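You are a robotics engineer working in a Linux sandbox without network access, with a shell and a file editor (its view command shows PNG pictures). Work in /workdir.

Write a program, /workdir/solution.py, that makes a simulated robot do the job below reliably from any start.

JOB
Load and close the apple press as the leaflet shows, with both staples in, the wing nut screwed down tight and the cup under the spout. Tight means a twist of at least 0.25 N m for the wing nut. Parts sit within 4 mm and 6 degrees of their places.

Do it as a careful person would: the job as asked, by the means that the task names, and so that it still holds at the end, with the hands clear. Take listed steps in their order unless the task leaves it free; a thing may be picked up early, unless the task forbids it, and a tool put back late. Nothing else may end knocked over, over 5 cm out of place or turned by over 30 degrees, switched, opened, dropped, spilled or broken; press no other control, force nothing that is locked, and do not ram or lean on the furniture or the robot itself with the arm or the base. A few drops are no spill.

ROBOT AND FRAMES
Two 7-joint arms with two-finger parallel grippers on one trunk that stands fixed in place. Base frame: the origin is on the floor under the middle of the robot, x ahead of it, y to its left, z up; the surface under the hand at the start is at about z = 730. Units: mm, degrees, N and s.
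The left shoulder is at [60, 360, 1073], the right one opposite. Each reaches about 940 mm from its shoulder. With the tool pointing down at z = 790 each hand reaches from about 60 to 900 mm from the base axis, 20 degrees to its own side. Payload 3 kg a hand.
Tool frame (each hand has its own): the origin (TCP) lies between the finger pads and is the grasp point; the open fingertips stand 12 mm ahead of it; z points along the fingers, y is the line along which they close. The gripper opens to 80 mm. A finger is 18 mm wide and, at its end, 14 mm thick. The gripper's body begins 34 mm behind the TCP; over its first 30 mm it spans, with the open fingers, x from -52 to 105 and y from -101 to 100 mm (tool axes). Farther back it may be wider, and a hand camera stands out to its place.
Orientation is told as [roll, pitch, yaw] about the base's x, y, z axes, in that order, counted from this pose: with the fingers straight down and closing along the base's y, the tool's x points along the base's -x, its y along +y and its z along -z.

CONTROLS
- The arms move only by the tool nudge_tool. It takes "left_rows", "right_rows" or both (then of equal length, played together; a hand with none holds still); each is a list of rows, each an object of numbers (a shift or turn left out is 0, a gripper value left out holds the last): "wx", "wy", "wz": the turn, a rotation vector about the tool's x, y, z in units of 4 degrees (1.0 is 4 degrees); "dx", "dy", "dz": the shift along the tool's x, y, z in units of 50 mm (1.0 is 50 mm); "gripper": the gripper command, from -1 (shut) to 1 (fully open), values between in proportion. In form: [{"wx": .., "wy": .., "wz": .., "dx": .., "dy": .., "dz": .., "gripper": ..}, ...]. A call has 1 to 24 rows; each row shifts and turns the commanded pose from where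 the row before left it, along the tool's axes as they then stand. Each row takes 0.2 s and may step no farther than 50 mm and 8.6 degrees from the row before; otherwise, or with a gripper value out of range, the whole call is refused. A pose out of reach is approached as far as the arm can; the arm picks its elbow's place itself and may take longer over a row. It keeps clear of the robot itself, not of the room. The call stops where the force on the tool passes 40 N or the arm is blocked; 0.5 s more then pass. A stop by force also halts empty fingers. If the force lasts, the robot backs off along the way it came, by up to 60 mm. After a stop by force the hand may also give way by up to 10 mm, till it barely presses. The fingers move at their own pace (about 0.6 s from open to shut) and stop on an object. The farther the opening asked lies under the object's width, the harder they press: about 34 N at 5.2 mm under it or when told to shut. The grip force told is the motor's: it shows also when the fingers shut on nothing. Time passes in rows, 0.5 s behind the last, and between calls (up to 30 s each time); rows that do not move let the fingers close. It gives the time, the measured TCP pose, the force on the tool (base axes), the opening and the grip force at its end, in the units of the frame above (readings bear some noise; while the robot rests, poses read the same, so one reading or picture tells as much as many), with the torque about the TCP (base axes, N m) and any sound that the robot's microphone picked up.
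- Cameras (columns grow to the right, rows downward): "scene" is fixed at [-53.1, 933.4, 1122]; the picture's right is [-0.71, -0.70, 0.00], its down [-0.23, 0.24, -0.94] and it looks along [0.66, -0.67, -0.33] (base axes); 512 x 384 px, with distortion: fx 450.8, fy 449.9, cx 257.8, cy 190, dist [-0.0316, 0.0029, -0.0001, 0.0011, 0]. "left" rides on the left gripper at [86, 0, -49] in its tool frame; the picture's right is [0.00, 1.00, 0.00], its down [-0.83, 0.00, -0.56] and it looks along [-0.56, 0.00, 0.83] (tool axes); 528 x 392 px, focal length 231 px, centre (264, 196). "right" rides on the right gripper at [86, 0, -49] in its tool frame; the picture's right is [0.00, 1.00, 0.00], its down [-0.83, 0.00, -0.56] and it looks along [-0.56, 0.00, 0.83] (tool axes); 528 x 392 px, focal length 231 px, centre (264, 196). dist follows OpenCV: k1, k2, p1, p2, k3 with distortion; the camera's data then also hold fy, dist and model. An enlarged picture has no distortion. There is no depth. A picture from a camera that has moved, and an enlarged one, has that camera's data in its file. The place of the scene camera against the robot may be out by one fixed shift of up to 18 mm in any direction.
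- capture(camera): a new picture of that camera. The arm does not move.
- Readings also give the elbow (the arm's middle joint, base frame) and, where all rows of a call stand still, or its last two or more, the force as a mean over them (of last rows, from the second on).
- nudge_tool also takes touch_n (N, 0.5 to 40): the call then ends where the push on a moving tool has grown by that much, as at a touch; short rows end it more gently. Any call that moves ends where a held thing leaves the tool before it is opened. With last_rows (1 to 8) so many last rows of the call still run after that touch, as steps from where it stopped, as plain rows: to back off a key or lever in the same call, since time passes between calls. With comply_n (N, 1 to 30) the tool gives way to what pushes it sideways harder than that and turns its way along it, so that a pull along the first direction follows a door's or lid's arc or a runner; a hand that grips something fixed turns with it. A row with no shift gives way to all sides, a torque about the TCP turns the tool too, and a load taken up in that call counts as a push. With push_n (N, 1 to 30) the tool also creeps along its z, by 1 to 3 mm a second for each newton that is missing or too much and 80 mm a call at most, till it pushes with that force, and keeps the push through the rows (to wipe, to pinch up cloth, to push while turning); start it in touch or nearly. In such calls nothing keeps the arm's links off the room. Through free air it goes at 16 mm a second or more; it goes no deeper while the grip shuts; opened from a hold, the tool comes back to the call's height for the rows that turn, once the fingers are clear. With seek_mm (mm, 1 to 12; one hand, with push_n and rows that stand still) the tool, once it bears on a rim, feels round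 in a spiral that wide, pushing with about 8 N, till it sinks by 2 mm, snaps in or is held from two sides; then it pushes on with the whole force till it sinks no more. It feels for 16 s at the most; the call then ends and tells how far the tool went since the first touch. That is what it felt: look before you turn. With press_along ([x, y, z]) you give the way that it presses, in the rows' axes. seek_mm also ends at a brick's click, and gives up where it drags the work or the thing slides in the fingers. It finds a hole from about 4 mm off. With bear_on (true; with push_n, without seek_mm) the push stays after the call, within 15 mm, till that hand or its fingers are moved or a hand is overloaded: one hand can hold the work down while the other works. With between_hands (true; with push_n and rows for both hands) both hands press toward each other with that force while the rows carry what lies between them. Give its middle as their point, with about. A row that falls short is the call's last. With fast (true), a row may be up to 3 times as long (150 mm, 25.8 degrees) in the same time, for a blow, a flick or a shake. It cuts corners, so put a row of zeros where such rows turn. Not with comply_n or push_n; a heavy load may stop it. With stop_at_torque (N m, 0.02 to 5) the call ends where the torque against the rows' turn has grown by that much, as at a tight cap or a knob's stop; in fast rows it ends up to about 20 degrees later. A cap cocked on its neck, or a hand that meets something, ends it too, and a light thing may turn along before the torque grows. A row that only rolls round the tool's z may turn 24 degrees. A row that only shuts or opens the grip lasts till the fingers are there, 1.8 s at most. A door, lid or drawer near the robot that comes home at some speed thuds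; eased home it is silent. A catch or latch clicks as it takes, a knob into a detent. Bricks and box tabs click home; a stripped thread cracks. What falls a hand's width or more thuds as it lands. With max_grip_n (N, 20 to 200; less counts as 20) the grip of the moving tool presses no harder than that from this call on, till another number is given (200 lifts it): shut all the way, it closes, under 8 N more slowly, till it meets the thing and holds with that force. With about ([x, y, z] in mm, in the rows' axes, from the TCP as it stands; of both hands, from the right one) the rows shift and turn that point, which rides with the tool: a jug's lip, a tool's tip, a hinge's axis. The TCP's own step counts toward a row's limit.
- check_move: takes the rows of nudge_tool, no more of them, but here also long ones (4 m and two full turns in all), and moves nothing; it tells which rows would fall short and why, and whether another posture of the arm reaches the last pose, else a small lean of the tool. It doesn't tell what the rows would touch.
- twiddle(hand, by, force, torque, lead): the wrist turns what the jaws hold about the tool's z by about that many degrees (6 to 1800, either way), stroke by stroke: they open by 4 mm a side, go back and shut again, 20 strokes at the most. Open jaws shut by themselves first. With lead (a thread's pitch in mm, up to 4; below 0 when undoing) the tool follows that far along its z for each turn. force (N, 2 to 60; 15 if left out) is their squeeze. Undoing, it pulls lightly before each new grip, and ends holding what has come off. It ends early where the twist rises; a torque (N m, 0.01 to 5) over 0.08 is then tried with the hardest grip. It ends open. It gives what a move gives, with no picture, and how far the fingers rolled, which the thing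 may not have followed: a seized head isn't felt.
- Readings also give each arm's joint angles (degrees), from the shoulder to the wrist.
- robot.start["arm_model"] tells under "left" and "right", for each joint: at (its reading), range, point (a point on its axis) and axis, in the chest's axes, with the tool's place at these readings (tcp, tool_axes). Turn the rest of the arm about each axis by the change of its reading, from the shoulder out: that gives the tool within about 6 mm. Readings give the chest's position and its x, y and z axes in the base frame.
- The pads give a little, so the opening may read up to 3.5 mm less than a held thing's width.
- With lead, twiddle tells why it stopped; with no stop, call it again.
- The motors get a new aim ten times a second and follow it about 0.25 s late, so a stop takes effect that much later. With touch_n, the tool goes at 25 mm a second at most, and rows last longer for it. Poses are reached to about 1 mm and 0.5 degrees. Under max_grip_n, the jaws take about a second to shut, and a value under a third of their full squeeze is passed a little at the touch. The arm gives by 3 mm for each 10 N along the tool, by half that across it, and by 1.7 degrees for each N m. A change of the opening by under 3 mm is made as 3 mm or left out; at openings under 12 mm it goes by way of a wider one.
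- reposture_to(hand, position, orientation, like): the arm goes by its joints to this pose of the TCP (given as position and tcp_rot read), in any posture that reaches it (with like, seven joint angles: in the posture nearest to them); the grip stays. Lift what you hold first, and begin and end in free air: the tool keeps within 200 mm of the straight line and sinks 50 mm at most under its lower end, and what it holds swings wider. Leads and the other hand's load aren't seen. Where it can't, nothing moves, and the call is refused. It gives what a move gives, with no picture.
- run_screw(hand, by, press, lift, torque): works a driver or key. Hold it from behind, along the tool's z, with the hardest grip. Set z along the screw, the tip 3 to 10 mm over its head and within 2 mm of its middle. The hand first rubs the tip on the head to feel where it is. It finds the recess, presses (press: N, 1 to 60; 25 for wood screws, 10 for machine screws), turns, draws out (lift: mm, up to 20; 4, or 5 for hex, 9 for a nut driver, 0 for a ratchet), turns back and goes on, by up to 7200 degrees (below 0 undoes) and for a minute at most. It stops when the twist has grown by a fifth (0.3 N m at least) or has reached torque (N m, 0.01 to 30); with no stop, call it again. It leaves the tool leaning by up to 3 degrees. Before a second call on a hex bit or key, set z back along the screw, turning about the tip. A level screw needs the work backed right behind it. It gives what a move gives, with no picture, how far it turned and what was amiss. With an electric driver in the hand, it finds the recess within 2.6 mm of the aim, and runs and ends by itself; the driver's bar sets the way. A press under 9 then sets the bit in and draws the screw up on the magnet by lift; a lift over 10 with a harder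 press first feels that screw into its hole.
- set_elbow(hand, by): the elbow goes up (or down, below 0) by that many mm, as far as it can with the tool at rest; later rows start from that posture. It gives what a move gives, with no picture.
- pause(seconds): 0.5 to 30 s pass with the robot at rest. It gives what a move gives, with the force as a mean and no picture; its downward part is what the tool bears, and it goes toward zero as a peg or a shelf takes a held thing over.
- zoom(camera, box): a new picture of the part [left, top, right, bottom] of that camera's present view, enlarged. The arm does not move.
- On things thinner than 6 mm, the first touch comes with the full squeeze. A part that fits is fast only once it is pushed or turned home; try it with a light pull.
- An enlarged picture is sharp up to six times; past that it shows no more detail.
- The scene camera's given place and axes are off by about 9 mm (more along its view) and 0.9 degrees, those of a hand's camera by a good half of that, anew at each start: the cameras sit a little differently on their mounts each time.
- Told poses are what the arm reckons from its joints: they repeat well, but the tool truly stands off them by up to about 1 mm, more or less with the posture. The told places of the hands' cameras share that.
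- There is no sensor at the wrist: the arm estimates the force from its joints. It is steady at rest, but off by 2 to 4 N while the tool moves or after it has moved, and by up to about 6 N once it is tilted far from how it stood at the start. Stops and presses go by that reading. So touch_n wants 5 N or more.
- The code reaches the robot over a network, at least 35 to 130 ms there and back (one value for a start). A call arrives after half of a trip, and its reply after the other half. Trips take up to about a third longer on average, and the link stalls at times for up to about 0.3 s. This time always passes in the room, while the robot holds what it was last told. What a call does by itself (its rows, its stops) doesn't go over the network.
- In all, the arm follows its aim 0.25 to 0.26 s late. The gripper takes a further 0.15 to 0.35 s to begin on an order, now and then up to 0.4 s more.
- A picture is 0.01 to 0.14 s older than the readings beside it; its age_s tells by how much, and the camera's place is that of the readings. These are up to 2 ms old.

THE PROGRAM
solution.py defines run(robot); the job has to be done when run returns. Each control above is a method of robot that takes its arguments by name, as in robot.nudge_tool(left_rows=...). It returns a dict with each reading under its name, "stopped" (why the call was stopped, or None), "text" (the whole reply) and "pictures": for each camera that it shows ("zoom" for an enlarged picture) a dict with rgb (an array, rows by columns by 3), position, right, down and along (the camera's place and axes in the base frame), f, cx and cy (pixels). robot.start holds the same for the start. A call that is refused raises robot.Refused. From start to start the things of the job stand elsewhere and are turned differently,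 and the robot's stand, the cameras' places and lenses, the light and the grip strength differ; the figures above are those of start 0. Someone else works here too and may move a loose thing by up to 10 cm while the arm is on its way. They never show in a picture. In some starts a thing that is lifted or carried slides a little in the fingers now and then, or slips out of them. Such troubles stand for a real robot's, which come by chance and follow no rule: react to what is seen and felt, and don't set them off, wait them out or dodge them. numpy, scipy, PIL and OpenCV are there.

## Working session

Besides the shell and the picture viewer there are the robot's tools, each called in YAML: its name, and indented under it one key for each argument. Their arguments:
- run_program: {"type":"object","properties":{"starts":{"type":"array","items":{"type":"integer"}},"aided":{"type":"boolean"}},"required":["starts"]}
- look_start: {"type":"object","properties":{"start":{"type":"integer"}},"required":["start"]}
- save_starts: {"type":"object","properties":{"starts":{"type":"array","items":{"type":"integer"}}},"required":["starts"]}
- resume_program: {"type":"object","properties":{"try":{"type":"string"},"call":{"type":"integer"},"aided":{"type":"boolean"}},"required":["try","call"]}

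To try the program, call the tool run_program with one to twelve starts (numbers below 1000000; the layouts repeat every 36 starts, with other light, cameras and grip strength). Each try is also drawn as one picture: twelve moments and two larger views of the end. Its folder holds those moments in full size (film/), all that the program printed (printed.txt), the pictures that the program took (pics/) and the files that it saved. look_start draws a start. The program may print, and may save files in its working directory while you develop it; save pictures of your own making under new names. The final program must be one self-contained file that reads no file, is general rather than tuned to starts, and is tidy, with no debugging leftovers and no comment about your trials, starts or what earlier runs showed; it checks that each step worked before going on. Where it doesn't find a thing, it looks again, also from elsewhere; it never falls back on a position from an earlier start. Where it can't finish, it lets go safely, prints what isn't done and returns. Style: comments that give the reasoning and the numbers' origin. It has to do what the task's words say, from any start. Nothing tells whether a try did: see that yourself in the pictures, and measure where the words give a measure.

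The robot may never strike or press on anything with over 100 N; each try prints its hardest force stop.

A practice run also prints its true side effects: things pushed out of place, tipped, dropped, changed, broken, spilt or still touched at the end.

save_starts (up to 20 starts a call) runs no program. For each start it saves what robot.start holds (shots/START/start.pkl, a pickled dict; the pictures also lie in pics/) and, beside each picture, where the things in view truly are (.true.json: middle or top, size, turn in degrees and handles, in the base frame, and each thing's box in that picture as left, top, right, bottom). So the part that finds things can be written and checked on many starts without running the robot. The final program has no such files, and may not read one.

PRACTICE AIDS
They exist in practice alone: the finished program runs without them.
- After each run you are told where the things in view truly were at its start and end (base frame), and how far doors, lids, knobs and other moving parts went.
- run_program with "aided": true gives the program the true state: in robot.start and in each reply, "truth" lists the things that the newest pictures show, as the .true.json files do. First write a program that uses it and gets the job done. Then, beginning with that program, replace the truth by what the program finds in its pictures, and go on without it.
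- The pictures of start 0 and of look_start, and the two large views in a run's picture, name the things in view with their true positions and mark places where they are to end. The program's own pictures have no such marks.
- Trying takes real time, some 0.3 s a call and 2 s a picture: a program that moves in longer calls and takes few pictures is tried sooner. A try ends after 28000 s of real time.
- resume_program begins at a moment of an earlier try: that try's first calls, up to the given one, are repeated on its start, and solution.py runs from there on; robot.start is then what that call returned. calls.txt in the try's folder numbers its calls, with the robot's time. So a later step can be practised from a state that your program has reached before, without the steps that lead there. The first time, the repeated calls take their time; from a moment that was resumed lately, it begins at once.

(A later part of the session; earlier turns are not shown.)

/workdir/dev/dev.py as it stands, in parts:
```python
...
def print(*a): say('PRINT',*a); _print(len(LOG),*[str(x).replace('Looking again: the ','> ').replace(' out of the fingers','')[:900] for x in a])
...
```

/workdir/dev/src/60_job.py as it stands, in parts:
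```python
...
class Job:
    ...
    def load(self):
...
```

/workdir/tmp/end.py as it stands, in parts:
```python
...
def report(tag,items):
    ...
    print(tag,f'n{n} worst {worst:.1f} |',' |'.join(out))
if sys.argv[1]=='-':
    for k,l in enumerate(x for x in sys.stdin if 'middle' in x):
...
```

run_program:
  starts: [300,301,302,303,304,305,306,307,308,309,310,311]

```text
start 300: the program ran to its end; ended at 1224 s after 790 calls; force stops 0; side effects: none; picture: runs/039_start300/film.png
truly, at the start (base frame, mm): press stand middle [503.0, 180.0, 854.0], turned -88.0 degrees; basket half middle [407.0, 496.0, 774.0], turned -111.0 degrees; pomace bag middle [797.0, 346.0, 767.0], turned -152.0 degrees; press board middle [569.0, -124.0, 744.0], turned -97.0 degrees; basket staple middle [649.0, 676.0, 764.0], turned -80.0 degrees; press block middle [496.0, -5.0, 741.0], turned -95.0 degrees; press block middle [432.0, -205.0, 741.0], turned -112.0 degrees; basket half middle [618.0, 496.0, 774.0], turned -81.0 degrees; pomace bag middle [791.0, 676.0, 767.0], turned 23.0 degrees; press board middle [692.0, -75.0, 744.0], turned -94.0 degrees; basket staple middle [588.0, 665.0, 764.0], turned -80.0 degrees; press block middle [723.0, 146.0, 741.0], turned -52.0 degrees; press block middle [439.0, -63.0, 741.0], turned -77.0 degrees; thrust plate middle [642.0, -349.0, 740.0], turned -24.0 degrees; juice cup middle [471.0, 744.0, 752.0], turned -107.0 degrees; wing nut middle [780.0, -231.0, 745.0], turned -82.0 degrees
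truly, at the end (base frame, mm): press stand middle [503.0, 180.0, 854.0], turned -88.0 degrees; basket half middle [545.0, 221.0, 850.0], turned -88.0 degrees; pomace bag middle [545.0, 222.0, 847.0], turned -88.0 degrees; press board middle [464.0, 219.0, 898.0], turned 92.0 degrees; basket staple middle [498.0, 314.0, 880.0], turned -88.0 degrees; press block middle [533.0, 221.0, 929.0], turned -178.0 degrees; press block middle [502.0, 180.0, 907.0], turned -88.0 degrees; basket half middle [457.0, 219.0, 850.0], turned 92.0 degrees; pomace bag middle [458.0, 218.0, 847.0], turned 92.0 degrees; press board middle [538.0, 221.0, 898.0], turned -88.0 degrees; basket staple middle [504.0, 125.0, 880.0], turned -88.0 degrees; press block middle [501.0, 260.0, 907.0], turned -88.0 degrees; press block middle [472.0, 219.0, 929.0], turned 2.0 degrees; thrust plate middle [501.0, 219.0, 950.0], turned -49.0 degrees; juice cup middle [506.0, 74.0, 770.0], turned 165.0 degrees; wing nut middle [501.0, 220.0, 975.0], turned -127.0 degrees
491 > thrust plate slipped.
521 > thrust plate slipped.
790 The press is loaded and closed, the wing nut is tight and the cup is under the spout.

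start 301: the program ran to its end; ended at 1242 s after 807 calls; force stops 0; side effects: none; picture: runs/039_start301/film.png
truly, at the start (base frame, mm): press stand middle [492.0, 273.0, 854.0], turned -172.0 degrees; basket half middle [467.0, 490.0, 774.0], turned 7.0 degrees; pomace bag middle [833.0, 315.0, 767.0], turned 3.0 degrees; press board middle [689.0, -18.0, 744.0], turned -84.0 degrees; basket staple middle [631.0, 757.0, 764.0], turned -72.0 degrees; press block middle [571.0, 18.0, 741.0], turned -107.0 degrees; press block middle [760.0, 225.0, 741.0], turned -118.0 degrees; basket half middle [702.0, 532.0, 774.0], turned 92.0 degrees; pomace bag middle [858.0, 569.0, 767.0], turned 107.0 degrees; press board middle [791.0, -26.0, 744.0], turned -84.0 degrees; basket staple middle [573.0, 738.0, 764.0], turned -72.0 degrees; press block middle [436.0, 70.0, 741.0], turned 150.0 degrees; press block middle [506.0, -202.0, 741.0], turned -160.0 degrees; thrust plate middle [689.0, -184.0, 740.0], turned -12.0 degrees; juice cup middle [541.0, 652.0, 752.0], turned -107.0 degrees; wing nut middle [809.0, -188.0, 745.0], turned -85.0 degrees
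truly, at the end (base frame, mm): press stand middle [492.0, 273.0, 854.0], turned -172.0 degrees; basket half middle [525.0, 322.0, 850.0], turned 8.0 degrees; pomace bag middle [524.0, 322.0, 847.0], turned 8.0 degrees; press board middle [537.0, 242.0, 898.0], turned -172.0 degrees; basket staple middle [437.0, 266.0, 880.0], turned 8.0 degrees; press block middle [492.0, 273.0, 907.0], turned -172.0 degrees; press block middle [528.0, 309.0, 929.0], turned -81.0 degrees; basket half middle [537.0, 236.0, 850.0], turned -172.0 degrees; pomace bag middle [537.0, 236.0, 847.0], turned -172.0 degrees; press board middle [526.0, 316.0, 898.0], turned 8.0 degrees; basket staple middle [625.0, 292.0, 880.0], turned -172.0 degrees; press block middle [571.0, 284.0, 907.0], turned -172.0 degrees; press block middle [536.0, 250.0, 929.0], turned -82.0 degrees; thrust plate middle [531.0, 279.0, 950.0], turned 0.0 degrees; juice cup middle [387.0, 258.0, 770.0], turned 142.0 degrees; wing nut middle [531.0, 279.0, 975.0], turned -135.0 degrees
462 Looking again: a block seems to have been pushed out of its place.
807 The press is loaded and closed, the wing nut is tight and the cup is under the spout.

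start 302: the program ran to its end; ended at 1108 s after 740 calls; force stops 0; side effects: none; picture: runs/039_start302/film.png
truly, at the start (base frame, mm): press stand middle [613.0, 201.0, 854.0], turned -90.0 degrees; basket half middle [457.0, 495.0, 774.0], turned 56.0 degrees; pomace bag middle [853.0, 317.0, 767.0], turned 138.0 degrees; press board middle [585.0, -82.0, 744.0], turned -123.0 degrees; basket staple middle [665.0, 660.0, 764.0], turned -80.0 degrees; press block middle [523.0, -272.0, 741.0], turned -50.0 degrees; press block middle [393.0, -166.0, 741.0], turned -67.0 degrees; basket half middle [624.0, 488.0, 774.0], turned -94.0 degrees; pomace bag middle [826.0, 575.0, 767.0], turned 154.0 degrees; press board middle [721.0, -53.0, 744.0], turned -98.0 degrees; basket staple middle [604.0, 649.0, 764.0], turned -80.0 degrees; press block middle [441.0, 180.0, 741.0], turned -11.0 degrees; press block middle [318.0, 52.0, 741.0], turned 2.0 degrees; thrust plate middle [655.0, -225.0, 740.0], turned -90.0 degrees; juice cup middle [533.0, 756.0, 752.0], turned -13.0 degrees; wing nut middle [748.0, -266.0, 745.0], turned -79.0 degrees
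truly, at the end (base frame, mm): press stand middle [613.0, 201.0, 854.0], turned -90.0 degrees; basket half middle [570.0, 242.0, 850.0], turned 90.0 degrees; press board middle [651.0, 242.0, 898.0], turned -91.0 degrees; basket staple middle [615.0, 336.0, 880.0], turned -91.0 degrees; press block middle [584.0, 242.0, 929.0], turned -1.0 degrees; press block middle [614.0, 282.0, 907.0], turned -91.0 degrees; basket half middle [658.0, 241.0, 850.0], turned -90.0 degrees; pomace bag middle [570.0, 242.0, 847.0], turned 89.0 degrees; press board middle [577.0, 242.0, 898.0], turned 90.0 degrees; basket staple middle [613.0, 147.0, 880.0], turned -92.0 degrees; press block middle [645.0, 242.0, 929.0], turned -1.0 degrees; press block middle [615.0, 202.0, 907.0], turned 90.0 degrees; thrust plate middle [613.0, 242.0, 950.0], turned -98.0 degrees; juice cup middle [612.0, 94.0, 770.0], turned -43.0 degrees; wing nut middle [613.0, 241.0, 975.0], turned -132.0 degrees
740 The press is loaded and closed, the wing nut is tight and the cup is under the spout.

start 303: the program ran to its end; ended at 1231 s after 774 calls; force stops 0; side effects: none; picture: runs/039_start303/film.png
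truly, at the start (base frame, mm): press stand middle [597.0, 98.0, 854.0], turned -172.0 degrees; basket half middle [577.0, 390.0, 774.0], turned -96.0 degrees; pomace bag middle [879.0, 299.0, 767.0], turned -108.0 degrees; press board middle [692.0, -123.0, 744.0], turned -87.0 degrees; basket staple middle [615.0, 579.0, 764.0], turned -91.0 degrees; press block middle [467.0, -81.0, 741.0], turned -69.0 degrees; press block middle [552.0, -190.0, 741.0], turned -180.0 degrees; basket half middle [683.0, 380.0, 774.0], turned -90.0 degrees; pomace bag middle [820.0, 498.0, 767.0], turned -171.0 degrees; press board middle [791.0, -203.0, 744.0], turned -83.0 degrees; basket staple middle [553.0, 579.0, 764.0], turned -91.0 degrees; press block middle [608.0, -322.0, 741.0], turned -45.0 degrees; press block middle [396.0, -290.0, 741.0], turned -45.0 degrees; thrust plate middle [720.0, -388.0, 740.0], turned 176.0 degrees; juice cup middle [394.0, 386.0, 752.0], turned 19.0 degrees; wing nut middle [805.0, -368.0, 745.0], turned -86.0 degrees
truly, at the end (base frame, mm): press stand middle [597.0, 98.0, 854.0], turned -172.0 degrees; basket half middle [642.0, 60.0, 850.0], turned -172.0 degrees; pomace bag middle [630.0, 147.0, 847.0], turned 8.0 degrees; press board middle [641.0, 67.0, 898.0], turned -172.0 degrees; basket staple middle [543.0, 91.0, 880.0], turned 8.0 degrees; press block middle [676.0, 109.0, 907.0], turned 8.0 degrees; press block middle [640.0, 74.0, 929.0], turned -83.0 degrees; basket half middle [631.0, 147.0, 850.0], turned 8.0 degrees; press board middle [631.0, 141.0, 898.0], turned 8.0 degrees; basket staple middle [731.0, 116.0, 880.0], turned -173.0 degrees; press block middle [633.0, 134.0, 929.0], turned 98.0 degrees; press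 block middle [597.0, 98.0, 907.0], turned 8.0 degrees; thrust plate middle [637.0, 103.0, 950.0], turned 124.0 degrees; juice cup middle [491.0, 84.0, 770.0], turned -3.0 degrees; wing nut middle [636.0, 103.0, 975.0], turned 177.0 degrees
85 > bag is no longer where it was.
133 > bag is no longer where it was.
774 The press is loaded and closed, the wing nut is tight and the cup is under the spout.

start 304: the program ran to its end; ended at 1318 s after 836 calls; force stops 0; side effects: none; picture: runs/039_start304/film.png
truly, at the start (base frame, mm): press stand middle [493.0, 188.0, 854.0], turned -4.0 degrees; basket half middle [392.0, 553.0, 774.0], turned -61.0 degrees; pomace bag middle [864.0, 296.0, 767.0], turned 133.0 degrees; press board middle [697.0, -42.0, 744.0], turned -90.0 degrees; basket staple middle [639.0, 626.0, 764.0], turned -73.0 degrees; press block middle [571.0, 25.0, 741.0], turned -79.0 degrees; press block middle [491.0, -219.0, 741.0], turned -73.0 degrees; basket half middle [653.0, 444.0, 774.0], turned -98.0 degrees; pomace bag middle [781.0, 675.0, 767.0], turned -95.0 degrees; press board middle [806.0, 10.0, 744.0], turned -80.0 degrees; basket staple middle [580.0, 608.0, 764.0], turned -73.0 degrees; press block middle [570.0, -63.0, 741.0], turned -90.0 degrees; press block middle [465.0, -67.0, 741.0], turned -176.0 degrees; thrust plate middle [647.0, -263.0, 740.0], turned 129.0 degrees; juice cup middle [860.0, 508.0, 752.0], turned -104.0 degrees; wing nut middle [795.0, -237.0, 745.0], turned 99.0 degrees
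truly, at the end (base frame, mm): press stand middle [493.0, 188.0, 854.0], turned -4.0 degrees; basket half middle [449.0, 146.0, 850.0], turned 176.0 degrees; pomace bag middle [456.0, 234.0, 847.0], turned -4.0 degrees; press board middle [451.0, 153.0, 898.0], turned 176.0 degrees; basket staple middle [358.0, 196.0, 880.0], turned -4.0 degrees; press block middle [451.0, 160.0, 929.0], turned -94.0 degrees; press block middle [454.0, 220.0, 929.0], turned -94.0 degrees; basket half middle [455.0, 233.0, 850.0], turned -4.0 degrees; pomace bag middle [450.0, 147.0, 847.0], turned 176.0 degrees; press board middle [454.0, 227.0, 898.0], turned -4.0 degrees; basket staple middle [547.0, 182.0, 880.0], turned 176.0 degrees; press block middle [494.0, 187.0, 907.0], turned 176.0 degrees; press block middle [413.0, 192.0, 907.0], turned 176.0 degrees; thrust plate middle [452.0, 190.0, 950.0], turned 125.0 degrees; juice cup middle [598.0, 180.0, 770.0], turned 102.0 degrees; wing nut middle [453.0, 191.0, 975.0], turned -25.0 degrees
60 > bag slipped.
154 > left hand touched something on its way to the basket half.
184 > basket half slipped.
836 The press is loaded and closed, the wing nut is tight and the cup is under the spout.

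start 305: the program ran to its end; ended at 1443 s after 878 calls; force stops 0; side effects: none; picture: runs/039_start305/film.png
truly, at the start (base frame, mm): press stand middle [440.0, 110.0, 854.0], turned -175.0 degrees; basket half middle [451.0, 368.0, 774.0], turned -136.0 degrees; pomace bag middle [782.0, 223.0, 767.0], turned 82.0 degrees; press board middle [660.0, -121.0, 744.0], turned -91.0 degrees; basket staple middle [666.0, 563.0, 764.0], turned -66.0 degrees; press block middle [340.0, -86.0, 741.0], turned 95.0 degrees; press block middle [440.0, -311.0, 741.0], turned -88.0 degrees; basket half middle [630.0, 371.0, 774.0], turned -98.0 degrees; pomace bag middle [869.0, 540.0, 767.0], turned 123.0 degrees; press board middle [749.0, -137.0, 744.0], turned -90.0 degrees; basket staple middle [610.0, 537.0, 764.0], turned -66.0 degrees; press block middle [564.0, -93.0, 741.0], turned -37.0 degrees; press block middle [389.0, -145.0, 741.0], turned -89.0 degrees; thrust plate middle [673.0, 59.0, 740.0], turned 9.0 degrees; juice cup middle [534.0, 672.0, 752.0], turned -129.0 degrees; wing nut middle [654.0, -340.0, 745.0], turned -61.0 degrees
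truly, at the end (base frame, mm): press stand middle [440.0, 110.0, 854.0], turned -175.0 degrees; basket half middle [482.0, 69.0, 850.0], turned -176.0 degrees; pomace bag middle [475.0, 156.0, 847.0], turned 4.0 degrees; press board middle [481.0, 76.0, 898.0], turned -175.0 degrees; basket staple middle [384.0, 105.0, 880.0], turned 5.0 degrees; press block middle [477.0, 143.0, 929.0], turned -85.0 degrees; press block middle [481.0, 83.0, 929.0], turned -85.0 degrees; basket half middle [476.0, 156.0, 850.0], turned 5.0 degrees; pomace bag middle [484.0, 70.0, 847.0], turned -174.0 degrees; press board middle [476.0, 149.0, 898.0], turned 4.0 degrees; press block middle [439.0, 109.0, 907.0], turned 4.0 degrees; thrust plate middle [480.0, 113.0, 950.0], turned 14.0 degrees; juice cup middle [333.0, 101.0, 770.0], turned 53.0 degrees; wing nut middle [479.0, 113.0, 975.0], turned -110.0 degrees
459 > block slipped.
742 > cup slipped.
878 The press is loaded and closed, the wing nut is tight and the cup is under the spout.

start 306: the program ran to its end; ended at 1186 s after 797 calls; force stops 0; side effects: none; picture: runs/039_start306/film.png
truly, at the start (base frame, mm): press stand middle [585.0, 235.0, 854.0], turned -90.0 degrees; basket half middle [424.0, 526.0, 774.0], turned -10.0 degrees; pomace bag middle [839.0, 305.0, 767.0], turned 163.0 degrees; press board middle [647.0, -18.0, 744.0], turned -95.0 degrees; basket staple middle [578.0, 650.0, 764.0], turned -88.0 degrees; press block middle [428.0, 38.0, 741.0], turned -73.0 degrees; press block middle [381.0, 231.0, 741.0], turned 141.0 degrees; basket half middle [676.0, 550.0, 774.0], turned -91.0 degrees; pomace bag middle [809.0, 593.0, 767.0], turned -108.0 degrees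; press board middle [750.0, 20.0, 744.0], turned -93.0 degrees; basket staple middle [516.0, 648.0, 764.0], turned -88.0 degrees; press block middle [425.0, -48.0, 741.0], turned -102.0 degrees; press block middle [371.0, -180.0, 741.0], turned 157.0 degrees; thrust plate middle [595.0, -173.0, 740.0], turned -27.0 degrees; juice cup middle [377.0, 751.0, 752.0], turned 10.0 degrees; wing nut middle [756.0, -210.0, 745.0], turned -100.0 degrees
truly, at the end (base frame, mm): press stand middle [585.0, 235.0, 854.0], turned -90.0 degrees; basket half middle [541.0, 276.0, 850.0], turned 90.0 degrees; pomace bag middle [543.0, 276.0, 847.0], turned 89.0 degrees; press board middle [548.0, 274.0, 898.0], turned 90.0 degrees; basket staple middle [585.0, 370.0, 880.0], turned -89.0 degrees; press block middle [556.0, 275.0, 929.0], turned 0.0 degrees; press block middle [616.0, 275.0, 929.0], turned 180.0 degrees; basket half middle [629.0, 275.0, 850.0], turned -90.0 degrees; pomace bag middle [629.0, 274.0, 847.0], turned -90.0 degrees; press board middle [622.0, 275.0, 898.0], turned -90.0 degrees; basket staple middle [585.0, 180.0, 880.0], turned -90.0 degrees; press block middle [586.0, 315.0, 907.0], turned -90.0 degrees; press block middle [585.0, 234.0, 907.0], turned 90.0 degrees; thrust plate middle [586.0, 274.0, 950.0], turned -22.0 degrees; juice cup middle [584.0, 128.0, 770.0], turned -53.0 degrees; wing nut middle [585.0, 275.0, 975.0], turned -151.0 degrees
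93 > bag slipped.
594 > wing nut slipped.
797 The press is loaded and closed, the wing nut is tight and the cup is under the spout.

start 307: the program ran to its end; ended at 1378 s after 889 calls; force stops 0; side effects: none; picture: runs/039_start307/film.png
truly, at the start (base frame, mm): press stand middle [591.0, 246.0, 854.0], turned -168.0 degrees; basket half middle [479.0, 515.0, 774.0], turned -155.0 degrees; pomace bag middle [811.0, 517.0, 767.0], turned 7.0 degrees; press board middle [586.0, -40.0, 744.0], turned -87.0 degrees; basket staple middle [561.0, 689.0, 764.0], turned -77.0 degrees; press block middle [574.0, -227.0, 741.0], turned -177.0 degrees; press block middle [410.0, -179.0, 741.0], turned 46.0 degrees; basket half middle [865.0, 292.0, 774.0], turned -95.0 degrees; pomace bag middle [829.0, 657.0, 767.0], turned -44.0 degrees; press board middle [740.0, -93.0, 744.0], turned -96.0 degrees; basket staple middle [501.0, 675.0, 764.0], turned -77.0 degrees; press block middle [351.0, -52.0, 741.0], turned 78.0 degrees; press block middle [503.0, -238.0, 741.0], turned -161.0 degrees; thrust plate middle [663.0, -247.0, 740.0], turned 11.0 degrees; juice cup middle [669.0, 566.0, 752.0], turned 158.0 degrees; wing nut middle [760.0, -285.0, 745.0], turned -99.0 degrees
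truly, at the end (base frame, mm): press stand middle [591.0, 246.0, 854.0], turned -168.0 degrees; basket half middle [639.0, 212.0, 850.0], turned -167.0 degrees; pomace bag middle [621.0, 297.0, 847.0], turned 13.0 degrees; press board middle [639.0, 219.0, 898.0], turned -168.0 degrees; basket staple middle [538.0, 233.0, 880.0], turned 13.0 degrees; press block middle [636.0, 224.0, 929.0], turned -78.0 degrees; press block middle [592.0, 245.0, 907.0], turned 13.0 degrees; basket half middle [620.0, 297.0, 850.0], turned 13.0 degrees; pomace bag middle [640.0, 212.0, 847.0], turned -168.0 degrees; press board middle [622.0, 291.0, 898.0], turned 13.0 degrees; basket staple middle [723.0, 275.0, 880.0], turned -167.0 degrees; press block middle [670.0, 263.0, 907.0], turned 13.0 degrees; press block middle [624.0, 285.0, 929.0], turned -77.0 degrees; thrust plate middle [631.0, 254.0, 950.0], turned 20.0 degrees; juice cup middle [488.0, 222.0, 770.0], turned 140.0 degrees; wing nut middle [630.0, 254.0, 975.0], turned -163.0 degrees
91 > bag slipped.
378 > board slipped.
527 Looking again: a block seems to have been pushed out of its place.
889 The press is loaded and closed, the wing nut is tight and the cup is under the spout.

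start 308: the program ran to its end; ended at 1099 s after 725 calls; force stops 0; side effects: none; picture: runs/039_start308/film.png
truly, at the start (base frame, mm): press stand middle [435.0, 143.0, 854.0], turned -16.0 degrees; basket half middle [454.0, 382.0, 774.0], turned -7.0 degrees; pomace bag middle [775.0, 429.0, 767.0], turned 0.0 degrees; press board middle [594.0, -105.0, 744.0], turned -106.0 degrees; basket staple middle [526.0, 508.0, 764.0], turned -82.0 degrees; press block middle [458.0, -90.0, 741.0], turned -100.0 degrees; press block middle [329.0, -115.0, 741.0], turned -56.0 degrees; basket half middle [748.0, 163.0, 774.0], turned -134.0 degrees; pomace bag middle [864.0, 561.0, 767.0], turned -157.0 degrees; press board middle [742.0, -135.0, 744.0], turned -108.0 degrees; basket staple middle [465.0, 499.0, 764.0], turned -82.0 degrees; press block middle [445.0, -402.0, 741.0], turned -129.0 degrees; press block middle [571.0, -480.0, 741.0], turned -104.0 degrees; thrust plate middle [615.0, -300.0, 740.0], turned -98.0 degrees; juice cup middle [514.0, 680.0, 752.0], turned -95.0 degrees; wing nut middle [766.0, -354.0, 745.0], turned -70.0 degrees
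truly, at the end (base frame, mm): press stand middle [435.0, 142.0, 854.0], turned -16.0 degrees; basket half middle [409.0, 194.0, 850.0], turned -16.0 degrees; pomace bag middle [385.0, 111.0, 847.0], turned 164.0 degrees; press board middle [387.0, 118.0, 898.0], turned 165.0 degrees; basket staple middle [307.0, 178.0, 880.0], turned -16.0 degrees; press block middle [437.0, 142.0, 907.0], turned 164.0 degrees; press block middle [359.0, 164.0, 907.0], turned -16.0 degrees; basket half middle [385.0, 111.0, 850.0], turned 164.0 degrees; pomace bag middle [408.0, 195.0, 847.0], turned -16.0 degrees; press board middle [407.0, 189.0, 898.0], turned -16.0 degrees; basket staple middle [489.0, 126.0, 880.0], turned 164.0 degrees; press block middle [405.0, 183.0, 929.0], turned -106.0 degrees; press block middle [389.0, 124.0, 929.0], turned -105.0 degrees; thrust plate middle [397.0, 154.0, 950.0], turned -114.0 degrees; juice cup middle [537.0, 114.0, 770.0], turned -141.0 degrees; wing nut middle [396.0, 153.0, 975.0], turned -118.0 degrees
253 high staple
253 pin miss
725 The press is loaded and closed, the wing nut is tight and the cup is under the spout.

start 309: the program ran to its end; ended at 1306 s after 814 calls; force stops 0; side effects: none; picture: runs/039_start309/film.png
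truly, at the start (base frame, mm): press stand middle [440.0, 264.0, 854.0], turned 170.0 degrees; basket half middle [569.0, 533.0, 774.0], turned 94.0 degrees; pomace bag middle [814.0, 248.0, 767.0], turned 178.0 degrees; press board middle [646.0, 17.0, 744.0], turned -89.0 degrees; basket staple middle [569.0, 757.0, 764.0], turned -63.0 degrees; press block middle [665.0, 311.0, 741.0], turned -175.0 degrees; press block middle [549.0, -272.0, 741.0], turned -114.0 degrees; basket half middle [811.0, 434.0, 774.0], turned 152.0 degrees; pomace bag middle [841.0, 671.0, 767.0], turned 17.0 degrees; press board middle [769.0, -6.0, 744.0], turned -89.0 degrees; basket staple middle [514.0, 729.0, 764.0], turned -63.0 degrees; press block middle [457.0, -14.0, 741.0], turned 8.0 degrees; press block middle [533.0, 8.0, 741.0], turned -149.0 degrees; thrust plate middle [750.0, -182.0, 740.0], turned -80.0 degrees; juice cup middle [382.0, 500.0, 752.0], turned 76.0 degrees; wing nut middle [555.0, -143.0, 745.0], turned -106.0 degrees
truly, at the end (base frame, mm): press stand middle [440.0, 264.0, 854.0], turned 170.0 degrees; basket half middle [472.0, 213.0, 850.0], turned 169.0 degrees; pomace bag middle [487.0, 300.0, 847.0], turned -10.0 degrees; press board middle [486.0, 292.0, 898.0], turned -11.0 degrees; basket staple middle [386.0, 273.0, 880.0], turned -10.0 degrees; press block middle [484.0, 285.0, 929.0], turned 80.0 degrees; press block middle [475.0, 226.0, 929.0], turned -100.0 degrees; basket half middle [487.0, 299.0, 850.0], turned -11.0 degrees; pomace bag middle [473.0, 213.0, 847.0], turned 170.0 degrees; press board middle [473.0, 219.0, 898.0], turned 170.0 degrees; basket staple middle [573.0, 239.0, 880.0], turned 170.0 degrees; press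 block middle [441.0, 262.0, 907.0], turned -10.0 degrees; press block middle [519.0, 249.0, 907.0], turned 170.0 degrees; thrust plate middle [480.0, 255.0, 950.0], turned -92.0 degrees; juice cup middle [336.0, 283.0, 770.0], turned 65.0 degrees; wing nut middle [480.0, 256.0, 975.0], turned -159.0 degrees
313 > board is no longer where it was.
346 > board slipped.
814 The press is loaded and closed, the wing nut is tight and the cup is under the spout.

start 310: the program ran to its end; ended at 1924 s after 1128 calls; force stops 0; side effects: none; picture: runs/039_start310/film.png
truly, at the start (base frame, mm): press stand middle [585.0, 86.0, 854.0], turned -89.0 degrees; basket half middle [408.0, 398.0, 774.0], turned 130.0 degrees; pomace bag middle [787.0, 333.0, 767.0], turned -172.0 degrees; press board middle [638.0, -191.0, 744.0], turned -109.0 degrees; basket staple middle [738.0, 570.0, 764.0], turned -118.0 degrees; press block middle [407.0, 203.0, 741.0], turned 176.0 degrees; press block middle [522.0, -362.0, 741.0], turned 118.0 degrees; basket half middle [837.0, 122.0, 774.0], turned -104.0 degrees; pomace bag middle [930.0, 491.0, 767.0], turned 134.0 degrees; press board middle [747.0, -172.0, 744.0], turned -90.0 degrees; basket staple middle [683.0, 599.0, 764.0], turned -118.0 degrees; press block middle [272.0, -90.0, 741.0], turned 122.0 degrees; press block middle [394.0, -42.0, 741.0], turned 51.0 degrees; thrust plate middle [653.0, -393.0, 740.0], turned -9.0 degrees; juice cup middle [574.0, 507.0, 752.0], turned 35.0 degrees; wing nut middle [763.0, -390.0, 745.0], turned -82.0 degrees
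truly, at the end (base frame, mm): press stand middle [586.0, 86.0, 854.0], turned -89.0 degrees; basket half middle [628.0, 128.0, 850.0], turned -89.0 degrees; pomace bag middle [629.0, 127.0, 847.0], turned -89.0 degrees; press board middle [548.0, 125.0, 898.0], turned 91.0 degrees; press block middle [585.0, 86.0, 907.0], turned -89.0 degrees; press block middle [556.0, 125.0, 929.0], turned -179.0 degrees; basket half middle [541.0, 125.0, 850.0], turned 91.0 degrees; pomace bag middle [540.0, 125.0, 847.0], turned 91.0 degrees; basket staple middle [587.0, 31.0, 880.0], turned 92.0 degrees; press block middle [584.0, 166.0, 907.0], turned 92.0 degrees; thrust plate middle [585.0, 126.0, 950.0], turned -52.0 degrees; juice cup middle [587.0, -20.0, 770.0], turned -24.0 degrees; wing nut middle [585.0, 126.0, 975.0], turned -167.0 degrees
152 > basket half slipped.
285 > basket half slipped.
368 > basket half seems to be off its place.
439 > staple slipped.
572 > block is no longer where it was.
651 > block slipped.
790 > block slipped.
1128 The press is loaded and closed, the wing nut is tight and the cup is under the spout.

start 311: the program ran to its end; ended at 1422 s after 918 calls; force stops 0; side effects: none; picture: runs/039_start311/film.png
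truly, at the start (base frame, mm): press stand middle [638.0, 188.0, 854.0], turned -175.0 degrees; basket half middle [433.0, 437.0, 774.0], turned 170.0 degrees; pomace bag middle [704.0, 371.0, 767.0], turned 178.0 degrees; press board middle [616.0, -40.0, 744.0], turned -99.0 degrees; basket staple middle [539.0, 637.0, 764.0], turned -79.0 degrees; press block middle [373.0, -71.0, 741.0], turned 67.0 degrees; press block middle [537.0, -241.0, 741.0], turned -11.0 degrees; basket half middle [834.0, 489.0, 774.0], turned 11.0 degrees; pomace bag middle [765.0, 683.0, 767.0], turned -105.0 degrees; press board middle [758.0, -41.0, 744.0], turned -88.0 degrees; basket staple middle [479.0, 625.0, 764.0], turned -79.0 degrees; press block middle [344.0, 192.0, 741.0], turned 162.0 degrees; press block middle [449.0, -208.0, 741.0], turned -10.0 degrees; thrust plate middle [650.0, -267.0, 740.0], turned -107.0 degrees; juice cup middle [449.0, 716.0, 752.0], turned 8.0 degrees; wing nut middle [760.0, -254.0, 745.0], turned -69.0 degrees
truly, at the end (base frame, mm): press stand middle [638.0, 188.0, 854.0], turned -175.0 degrees; basket half middle [674.0, 235.0, 850.0], turned 5.0 degrees; pomace bag middle [682.0, 149.0, 847.0], turned -175.0 degrees; press board middle [682.0, 155.0, 898.0], turned -175.0 degrees; basket staple middle [583.0, 184.0, 880.0], turned 5.0 degrees; press block middle [638.0, 189.0, 907.0], turned -175.0 degrees; press block middle [674.0, 222.0, 929.0], turned -85.0 degrees; basket half middle [682.0, 148.0, 850.0], turned -175.0 degrees; pomace bag middle [673.0, 235.0, 847.0], turned 5.0 degrees; press board middle [673.0, 229.0, 898.0], turned 5.0 degrees; basket staple middle [773.0, 200.0, 880.0], turned -175.0 degrees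; press block middle [681.0, 163.0, 929.0], turned -84.0 degrees; press block middle [718.0, 196.0, 907.0], turned 5.0 degrees; thrust plate middle [676.0, 192.0, 950.0], turned -78.0 degrees; juice cup middle [533.0, 178.0, 770.0], turned 44.0 degrees; wing nut middle [678.0, 192.0, 975.0], turned -132.0 degrees
470 high board
552 Looking again: a block seems to have been pushed out of its place.
918 The press is loaded and closed, the wing nut is tight and the cup is under the spout.
```

```bash
cd /workdir; export OMP_NUM_THREADS=1 OPENBLAS_NUM_THREADS=1; cat > tmp/e2.py <<'EOF'
# compact end truth on stdin: tag, then letter x y yaw ... (S stand H half G bag B board T staple L lower U upper P plate C cup N nut); heights checked by eye
import sys,re; src=open('/workdir/tmp/end.py').read(); exec(src[:src.index("if sys.argv[1]=='-'")])
K=dict(S=('press stand',854),H=('basket half',850),G=('pomace bag',847),B=('press board',898),T=('basket staple',880),L=('press block',907),U=('press block',929),P=('thrust plate',950),C=('juice cup',770),N=('wing nut',975))
for l in sys.stdin:
    if l.strip(): report(l.split()[0],[(K[m[0]][0],[float(m[1]),float(m[2]),K[m[0]][1]],float(m[3] or 0)) for m in re.findall(r'([A-Z])(-?\d+) (-?\d+)(?: (-?\d+))?',l)])
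EOF
python3 tmp/e2.py <<'EOF'
300 S503 180 -88 H545 221 -88 G545 222 -88 B464 219 92 T498 314 -88 U533 221 -178 L502 180 -88 H457 219 92 G458 218 92 B538 221 -88 T504 125 -88 L501 260 -88 U472 219 2 P501 219 C506 74 N501 220
301 S492 273 -172 H525 322 8 G524 322 8 B537 242 -172 T437 266 8 L492 273 -172 U528 309 -81 H537 236 -172 G537 236 -172 B526 316 8 T625 292 -172 L571 284 -172 U536 250 -82 P531 279 C387 258 N531 279
302 S613 201 -90 H570 242 90 B651 242 -91 T615 336 -91 U584 242 -1 L614 282 -91 H658 241 -90 G570 242 89 B577 242 90 T613 147 -92 U645 242 -1 L615 202 90 P613 242 C612 94 N613 241
303 S597 98 -172 H642 60 -172 G630 147 8 B641 67 -172 T543 91 8 L676 109 8 U640 74 -83 H631 147 8 B631 141 8 T731 116 -173 U633 134 98 L597 98 8 P637 103 C491 84 N636 103
304 S493 188 -4 H449 146 176 G456 234 -4 B451 153 176 T358 196 -4 U451 160 -94 U454 220 -94 H455 233 -4 G450 147 176 B454 227 -4 T547 182 176 L494 187 176 L413 192 176 P452 190 C598 180 N453 191
305 S440 110 -175 H482 69 -176 G475 156 4 B481 76 -175 T384 105 5 U477 143 -85 U481 83 -85 H476 156 5 G484 70 -174 B476 149 4 L439 109 4 P480 113 C333 101 N479 113
306 S585 235 -90 H541 276 90 G543 276 89 B548 274 90 T585 370 -89 U556 275 0 U616 275 180 H629 275 -90 G629 274 -90 B622 275 -90 T585 180 -90 L586 315 -90 L585 234 90 P586 274 C584 128 N585 275
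307 S591 246 -168 H639 212 -167 G621 297 13 B639 219 -168 T538 233 13 U636 224 -78 L592 245 13 H620 297 13 G640 212 -168 B622 291 13 T723 275 -167 L670 263 13 U624 285 -77 P631 254 C488 222 N630 254
308 S435 142 -16 H409 194 -16 G385 111 164 B387 118 165 T307 178 -16 L437 142 164 L359 164 -16 H385 111 164 G408 195 -16 B407 189 -16 T489 126 164 U405 183 -106 U389 124 -105 P397 154 C537 114 N396 153
309 S440 264 170 H472 213 169 G487 300 -10 B486 292 -11 T386 273 -10 U484 285 80 U475 226 -100 H487 299 -11 G473 213 170 B473 219 170 T573 239 170 L441 262 -10 L519 249 170 P480 255 C336 283 N480 256
310 S586 86 -89 H628 128 -89 G629 127 -89 B548 125 91 L585 86 -89 U556 125 -179 H541 125 91 G540 125 91 T587 31 92 L584 166 92 P585 126 C587 -20 N585 126
311 S638 188 -175 H674 235 5 G682 149 -175 B682 155 -175 T583 184 5 L638 189 -175 U674 222 -85 H682 148 -175 G673 235 5 B673 229 5 T773 200 -175 U681 163 -84 L718 196 5 P676 192 C533 178 N678 192
EOF
python3 tmp/st.py 039 2>&1 | cut -c1-40,110-
```

```text
300 n15 worst 1.4 | bag -1,-0.1 0,0.1 |hal 0,-0.6 -1,0.6 |sta 0,-0.9 1,-0.3 |boa 0,-1.3 -0,-0.1 |blo -0,-1.0 -0,0.8 0,1.4 -0,0.4 |pla 1,-0.6 |nut -0,-0.6 |cup 0,-0.7
301 n15 worst 1.6 | bag 1,-0.6 1,0.6 |hal 1,-1.1 1,-0.1 |sta 0,-0.7 1,-0.3 |boa -0,-0.7 0,0.1 |blo 0,-0.0 0,0.1 -0,-1.1 -1,-0.6 |pla 1,-0.5 |nut 1,-0.5 |cup 0,0.2
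302 n14 worst 2.2 | bag MISSING -1,-0.5 |hal 0,1.0 -1,-1.0 |sta -1,-0.0,-2° 0,2.0 |boa -1,0.3 -1,-1.7 |blo -1,2.0 -1,1.0 -1,2.0 -1,1.0 |pla -1,0.0 |nut 0,0.0 |cup 1,-1.0
303 n14 worst 1.3 | bag MISSING 1,0.4 |hal 1,-0.1 -0,-0.2 |sta -1,-0.6 -0,0.8 |boa 1,-0.9 0,0.1 |blo 0,0.0 0,0.1 1,-0.2 -1,-0.6 |pla -0,0.6 |nut 1,0.5 |cup 1,-0.9
304 n15 worst 2.3 | bag -0,-0.2 -0,0.4 |hal -1,-1.8 -1,1.0 |sta -1,-2.2 -0,-1.4 |boa -2,-1.5 1,0.1 |blo 1,-0.9 -0,-1.6 -1,-0.8 0,-0.9 |pla -1,-0.9 |nut -0,0.2 |cup -1,-0.7
305 n13 worst 2.1 | bag -0,0.2 1,-0.7 |hal 2,0.5 0,-1.3 |sta 1,0.1 MISSING |boa 2,-0.3 1,-2.0 |blo 1,0.9 MISSING 2,0.5 0,0.4 |pla -0,0.5 |nut 1,0.4 |cup 1,-0.4
306 n15 worst 1.8 | bag 1,0.5 -1,-1.5 |hal 0,0.0 -1,-0.0 |sta 0,-0.0 0,0.0 |boa 0,-0.7 1,-0.7 |blo 1,-0.0 0,1.0 0,1.0 -0,1.0 |pla 1,1.0 |nut 0,0.0 |cup 1,-1.0
307 n15 worst 2.1 | bag -1,-0.1 0,0.1 |hal 0,-0.8 1,-0.1 |sta -0,1.7 -0,-0.9 |boa -1,-1.3 0,-0.1 |blo -1,1.2 -1,-0.2 1,0.9 -0,-1.3 |pla -1,0.5 |nut 0,0.3 |cup -0,2.1
308 n15 worst 2.1 | bag -1,0.0 0,0.1 |hal 1,-1.2 0,-0.4 |sta 1,-0.5 2,-0.7 |boa 0,-0.2 0,-1.4 |blo 2,0.6 1,0.2 -0,1.1 1,0.0 |pla 0,1.1 |nut -1,-0.2 |cup -0,1.2
309 n15 worst 2.2 | bag -1,1.0 -0,0.1 |hal -0,0.7 -0,-1.4 |sta -0,0.5 -0,1.5 |boa -0,0.9 -0,-2.1 |blo -1,1.8 -0,1.1 -1,1.3 0,1.7 |pla -1,1.9 |nut -1,0.9 |cup -0,-0.7
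310 n12 worst 1.8 | bag -0,0.2 0,1.8 |hal -1,-1.3 0,0.3 |sta 0,0.0 MISSING |boa MISSING 0,-0.4 |blo -0,-1.0 -0,-0.6 MISSING 0,0.7 |pla -0,-0.3 |nut -0,-0.3 |cup 0,-0.9
311 n15 worst 1.9 | bag -0,-0.8 1,0.3 |hal -0,-0.3 0,-0.3 |sta 0,-0.8 -1,-0.2 |boa -1,-1.0 2,0.1 |blo -0,-1.0 -0,-1.0 -1,-1.3 1,-0.7 |pla 2,-0.7 |nut -0,-0.5 |cup -1,0.8
bag           lower n 24 0.63 p90 0.9 ma                    | misfit n 24 0.28 p90 0.4 max 0.8
basket half   lower n 24 0.74 p90 1.1 ma                    | misfit n 24 0.53 p90 0.8 max 1.1
staple        lower n 24 0.44 p90 0.6 ma                    | misfit n 24 0.30 p90 0.5 max 0.5
board         lower n 24 0.45 p90 0.5 ma                    | misfit n 24 0.30 p90 0.5 max 0.5
block         lower n 48 0.58 p90 0.9 ma                    | misfit n 48 0.32 p90 0.5 max 0.6
thrust plate  lower n 12 0.48 p90 0.7 ma                    | misfit n 12 0.33 p90 0.4 max 0.5
wing nut      lower n 12 0.98 p90 1.2 ma                    | misfit                            
cup           lower n 12 0.59 p90 0.9 ma                    | misfit n 12 0.28 p90 0.4 max 0.5
```

```bash
cd /workdir; for s in 301:462 307:527 311:552; do r=${s%:*}; c=${s#*:}; echo $r; awk -v c=$c '$1>=c-45 && $1<=c+25' runs/039_start$r/dev.txt | grep -E '==|misfit|PRINT|look|lower' | cut -c1-130; done; echo; awk '$1>=140 && $1<=200' runs/039_start304/dev.txt | cut -c1-150
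```

```text
301
420      lower True [0.3, -0.3, -0.6] w 24.0 F [1.5, 0.4, 1.9]
425      misfit block 0.43
425      misfit board 0.15
425      misfit board 0.19
425      misfit block 0.43
425 == block rest 0 left lean 24 roll 0.0 skew 0 cost 2.3 place [436.0, 69.0, 741.0] grip [0.0, 23.0, 18.0] t 658.4
457      lower True [-0.0, 0.2, -0.8] w 24.0 F [0.5, 1.4, 1.4]
462      misfit block 0.24
462      misfit board 0.39
462      misfit board 0.28
462      misfit block 1.37
462      misfit block 0.24
462 PRINT Looking again: a block seems to have been pushed out of its place.
465 look around block [493.0, 272.0, 907.0]
479      misfit board 0.16
479      misfit board 0.2
479      misfit block 0.58
479      misfit block 0.29
479 == block rest 0 right lean 24 roll 0.0 skew 0 cost 2.1 place [507.0, -201.0, 741.0] grip [0.0, 29.0, 18.0] t 741.0
307
488      lower True [0.3, -0.4, -0.1] w 23.9 F [-1.9, -0.8, 1.4]
493      misfit block 0.46
493      misfit board 0.19
493      misfit block 0.46
493      misfit board 0.08
493 == block rest 0 left lean 24 roll 0.0 skew 0 cost 1.9 place [352.0, -53.0, 741.0] grip [0.0, -23.0, 18.0] t 801.6
522      lower True [0.0, -0.0, 0.1] w 23.9 F [-1.9, 1.4, -0.5]
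527      misfit block 0.11
527      misfit board 0.19
527      misfit block 0.11
527      misfit block 1.88
527      misfit board 0.1
527 PRINT Looking again: a block seems to have been pushed out of its place.
530 look around block [593.0, 245.0, 907.0]
544      misfit board 0.13
544      misfit block 0.11
544      misfit block 0.52
544      misfit board 0.02
544 == block rest 0 right lean 24 roll 0.0 skew 0 cost 2.1 place [575.0, -228.0, 741.0] grip [0.0, 29.0, 18.0] t 880.6
311
511      lower True [0.2, 0.1, 0.4] w 24.1 F [0.8, -0.6, -1.0]
516      misfit block 0.07
516      misfit board 0.41
516      misfit board 0.25
516      misfit block 0.07
516 == block rest 0 left lean 24 roll 0.0 skew 0 cost 1.8 place [450.0, -208.0, 741.0] grip [0.0, 23.0, 18.0] t 826.2
547      lower True [0.3, -0.6, 0.3] w 24.1 F [1.5, -0.6, -1.2]
552      misfit block 0.43
552      misfit board 0.28
552      misfit board 0.38
552      misfit block 1.48
552      misfit block 0.43
552 PRINT Looking again: a block seems to have been pushed out of its place.
555 look around block [638.0, 187.0, 907.0]
569      misfit board 0.47
569      misfit board 0.24
569      misfit block 0.09
569      misfit block 0.29
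569 == block rest 0 right lean 24 roll 0.0 skew 0 cost 1.8 place [345.0, 193.0, 741.0] grip [0.0, -29.0, 18.0] t 908.1

143      loc stand 0.62 415 by [-0.1, -0.2, 0.0] 0.1 
143      loc bag 0.67 267 by [-0.5, -0.1, -0.0] 0.5 
143      loc bag 0.72 268 by [0.4, 0.2, 0.0] 1.0 
143      misfit bag 0.18
143      loc bag 0.67 267 by [-0.1, 0.0, 0.0] 0.2 
143      loc bag 0.71 269 by [0.3, 0.1, 0.3] 0.8 
143      misfit bag 0.22
143      loc bag 0.53 199 by [-0.3, -0.4, 0.0] 0.1 
143      loc bag 0.64 195 by [-0.9, -1.3, 0.0] 1.1 
143      misfit bag 0.27
143 == basket half rest 0 left lean 45 roll 0.0 skew 0 cost 3.4 place [653.0, 443.0, 774.0] grip [22.0, 76.0, 88.0] t 261.5
152      loc basket half 0.8 322 by [-0.3, 1.0, -0.0] 0.5 
152      loc stand 0.75 276 by [-0.5, 0.1, 0.0] 0.0 
154 PRINT Looking again: the left hand touched something on its way to the basket half.
157 look around basket half [652.0, 444.0, 774.0]
160       reposture left 
171      loc stand 0.62 1044 by [-0.2, -0.4, 0.0] 0.0 
171      loc basket half 0.04 1971 by [-0.2, -2.0, -0.0] 0.0 
171      misfit bag 0.18
171      misfit bag 0.16
171    find basket half 52 s [(np.float64(1.03), 0, [724.0, 399.0, 774.0], '')]
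171 missing []
171 == basket half rest 0 left lean 52 roll 0.0 skew 0 cost 3.4 place [391.0, 552.0, 774.0] grip [0.0, 79.0, 87.0] t 318.9
177      loc basket half 0.8 355 by [0.5, -0.5, 0.0] 0.1 
177      loc stand None 0 by [0.0, 0.0, 0.0] 0.0 
182      loc basket half 0.84 269 by [-0.2, -0.2, -0.0] 0.1 
183      grasp left w 9.3 of 9 off 0.4 F [3.3, -3.6, 1.2]
184       stopped: stopped in row 4 (left hand): the held thing left the tool; the commanded pose is now the measured one
184 PRINT Looking again: the basket half slipped out of the fingers.
187 look around basket half [391.0, 552.0, 814.0]
```

```bash
cd /workdir; cp -r dev/src dev/src_v6; ls -d runs/03[0-5]*; for r in runs/03[2-3]*; do echo $r; cat $r/printed.txt | head -30 | cut -c1-150; ls $r; done; cat dev/am.py | cut -c1-200 | head -3
```

```text
runs/030_start144
runs/030_start151
runs/031_start151
runs/032_start151
runs/033_start151
runs/034_start151
runs/035_start151
runs/032_start151
slid [564.6, -419.0, 748.3] [([565.0, -442.0, 740.0], 180)] 79.9
79.9 26.3 [([566.0, -442.0, 740.0], 180)]
up [564.7, -419.4, 751.5] 79.5 [([565.0, -442.0, 742.0], 175)] 
up [564.6, -419.2, 756.2] 79.2 [([565.0, -441.0, 744.0], 166)] 
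up [564.7, -419.7, 759.8] 78.5 [([565.0, -441.0, 746.0], 159)] 
up [565.5, -419.1, 763.7] 77.5 [([566.0, -441.0, 747.0], 152)] 
up [565.5, -419.0, 768.6] 76.2 [([566.0, -442.0, 751.0], 147)] 
up [564.9, -419.6, 772.8] 75.9 [([566.0, -442.0, 754.0], 143)] 
up [564.7, -419.5, 776.6] 75.9 [([565.0, -441.0, 756.0], 138)] 
up [564.4, -419.4, 780.0] 0.3 [([552.0, -451.0, 740.0], 179)] stopped in row 2 (right hand): the held thing left the tool;
up [564.6, -419.6, 784.5] 0.0 [([552.0, -451.0, 740.0], 180)] 
calls.txt
film
film.png
m.png
pics
printed.txt
solution.py
runs/033_start151
[-0.1, 0.3, -88.7] [43.3, 31.3, -44.3, 132.7, 44.3, 31.7, 52.4]
False
[([566.0, -438.0, 740.0], 180)]
[([566.0, -436.0, 740.0], 180)]
10 [([567.0, -432.0, 743.0], 169)]
22 [([568.0, -429.0, 746.0], 156)]
34 [([568.0, -418.0, 740.0], 180)]
46 [([568.0, -418.0, 740.0], 180)]
58 [([568.0, -418.0, 740.0], 180)]
70 [([568.0, -418.0, 740.0], 180)]
82 [([568.0, -418.0, 740.0], 180)]
94 [([568.0, -418.0, 740.0], 180)]
106 [([568.0, -418.0, 740.0], 180)]
118 [([568.0, -418.0, 740.0], 180)]
calls.txt
film
film.png
m.png
pics
printed.txt
solution.py
import pickle
AM={'left': {'at': [35.24, -13.42, 5.84, 136.63, 1.63, 56.71, 40.01], 'range': [[-164.0, 164.0], [-99.0, 99.0], [-164.0, 164.0], [6.0, 174.0], [-164.0, 164.0], [-33.0, 179.0], [-209.0, 119.0]], 'point
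```

View /workdir/runs/039_start310/film.png

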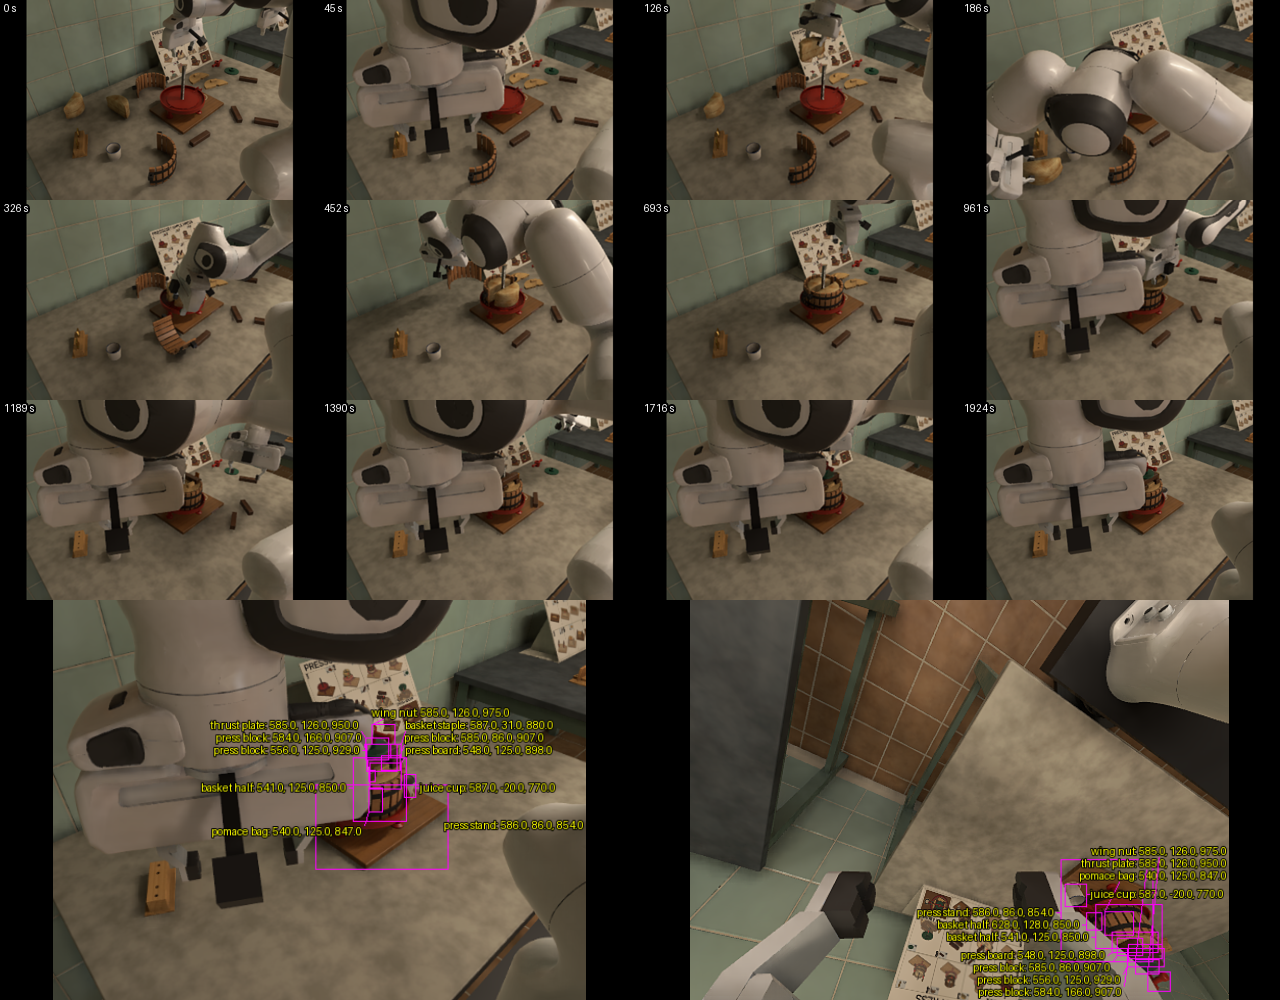

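```bash
cd /workdir; python3 - <<'EOF'
import pickle,glob
for r in ('310','300'):
    LOG=pickle.load(open(f'runs/039_start{r}/log.pkl','rb'))[0]
    d=[d for t,a,d in LOG if 'left_position' in d][-1]; print({k:d[k] for k in d if k.startswith('left_') or k=='right_position'})
EOF
cat runs/039_start310/pics/$(ls runs/039_start310/pics | grep scene.json | head -1) | head -30; ls runs/039_start310/film; grep -n "def park" -A7 dev/src/60_job.py
```

```text
{'left_position': [268.6, 619.1, 1161.1], 'left_tcp_rot': [0.0, 0.2, -29.8], 'left_wrist_force': [1.5, 0.2, 1.4], 'left_mean force': [1.21, -0.51, 1.51], 'left_wrist_torque': [-0.1, -0.14, -0.14], 'left_grip_width': 68.7, 'left_grip_force': 0.1, 'left_joint angles': [-58.2, -41.8, 5.5, 143.1, 3.5, 78.6, -84.6], 'left_elbow': [-12.0, 229.3, 1363.0], 'right_position': [270.2, -619.9, 1159.0]}
{'left_position': [267.4, 619.4, 1159.6], 'left_tcp_rot': [0.0, -0.1, -29.9], 'left_wrist_force': [1.7, 0.5, -1.0], 'left_mean force': [1.81, 0.62, -0.72], 'left_wrist_torque': [-0.21, 0.09, -0.05], 'left_grip_width': 70.2, 'left_grip_force': 0.1, 'left_joint angles': [-66.6, -42.7, 11.7, 143.3, 8.1, 79.0, -89.4], 'left_elbow': [14.2, 211.0, 1359.9], 'right_position': [270.0, -619.1, 1160.4]}
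{"position": [4.6, 754.4, 1428.9], "right": [-0.6749, -0.7379, 0.0], "down": [-0.4472, 0.409, -0.7955], "along": [0.587, -0.5369, -0.606], "f": 426.0, "cx": 257.8, "cy": 190.0, "fy": 425.1, "dist": [-0.0316, 0.0029, -0.0001, 0.0011, 0], "model": "radial", "age_s": 0.026}00_0s.png
01_45s.png
02_126s.png
03_186s.png
04_326s.png
05_452s.png
06_693s.png
07_961s.png
08_1189s.png
09_1390s.png
10_1716s.png
11_1924s.png
129:    def park(self, hand):
130-        """Beside its own shoulder the hand is out of the other arm's way."""
131-        side = np.sign(hand.arm.shoulder[1])
132-        pose = frame((270, 620 * side, TABLE + 430), tool_axes(-30 * side, 0))
133-        if apart(hand.pose, pose)[0] > 20:
134-            self.travel(hand, [pose])
135-
136-    def call_up(self, name):
```

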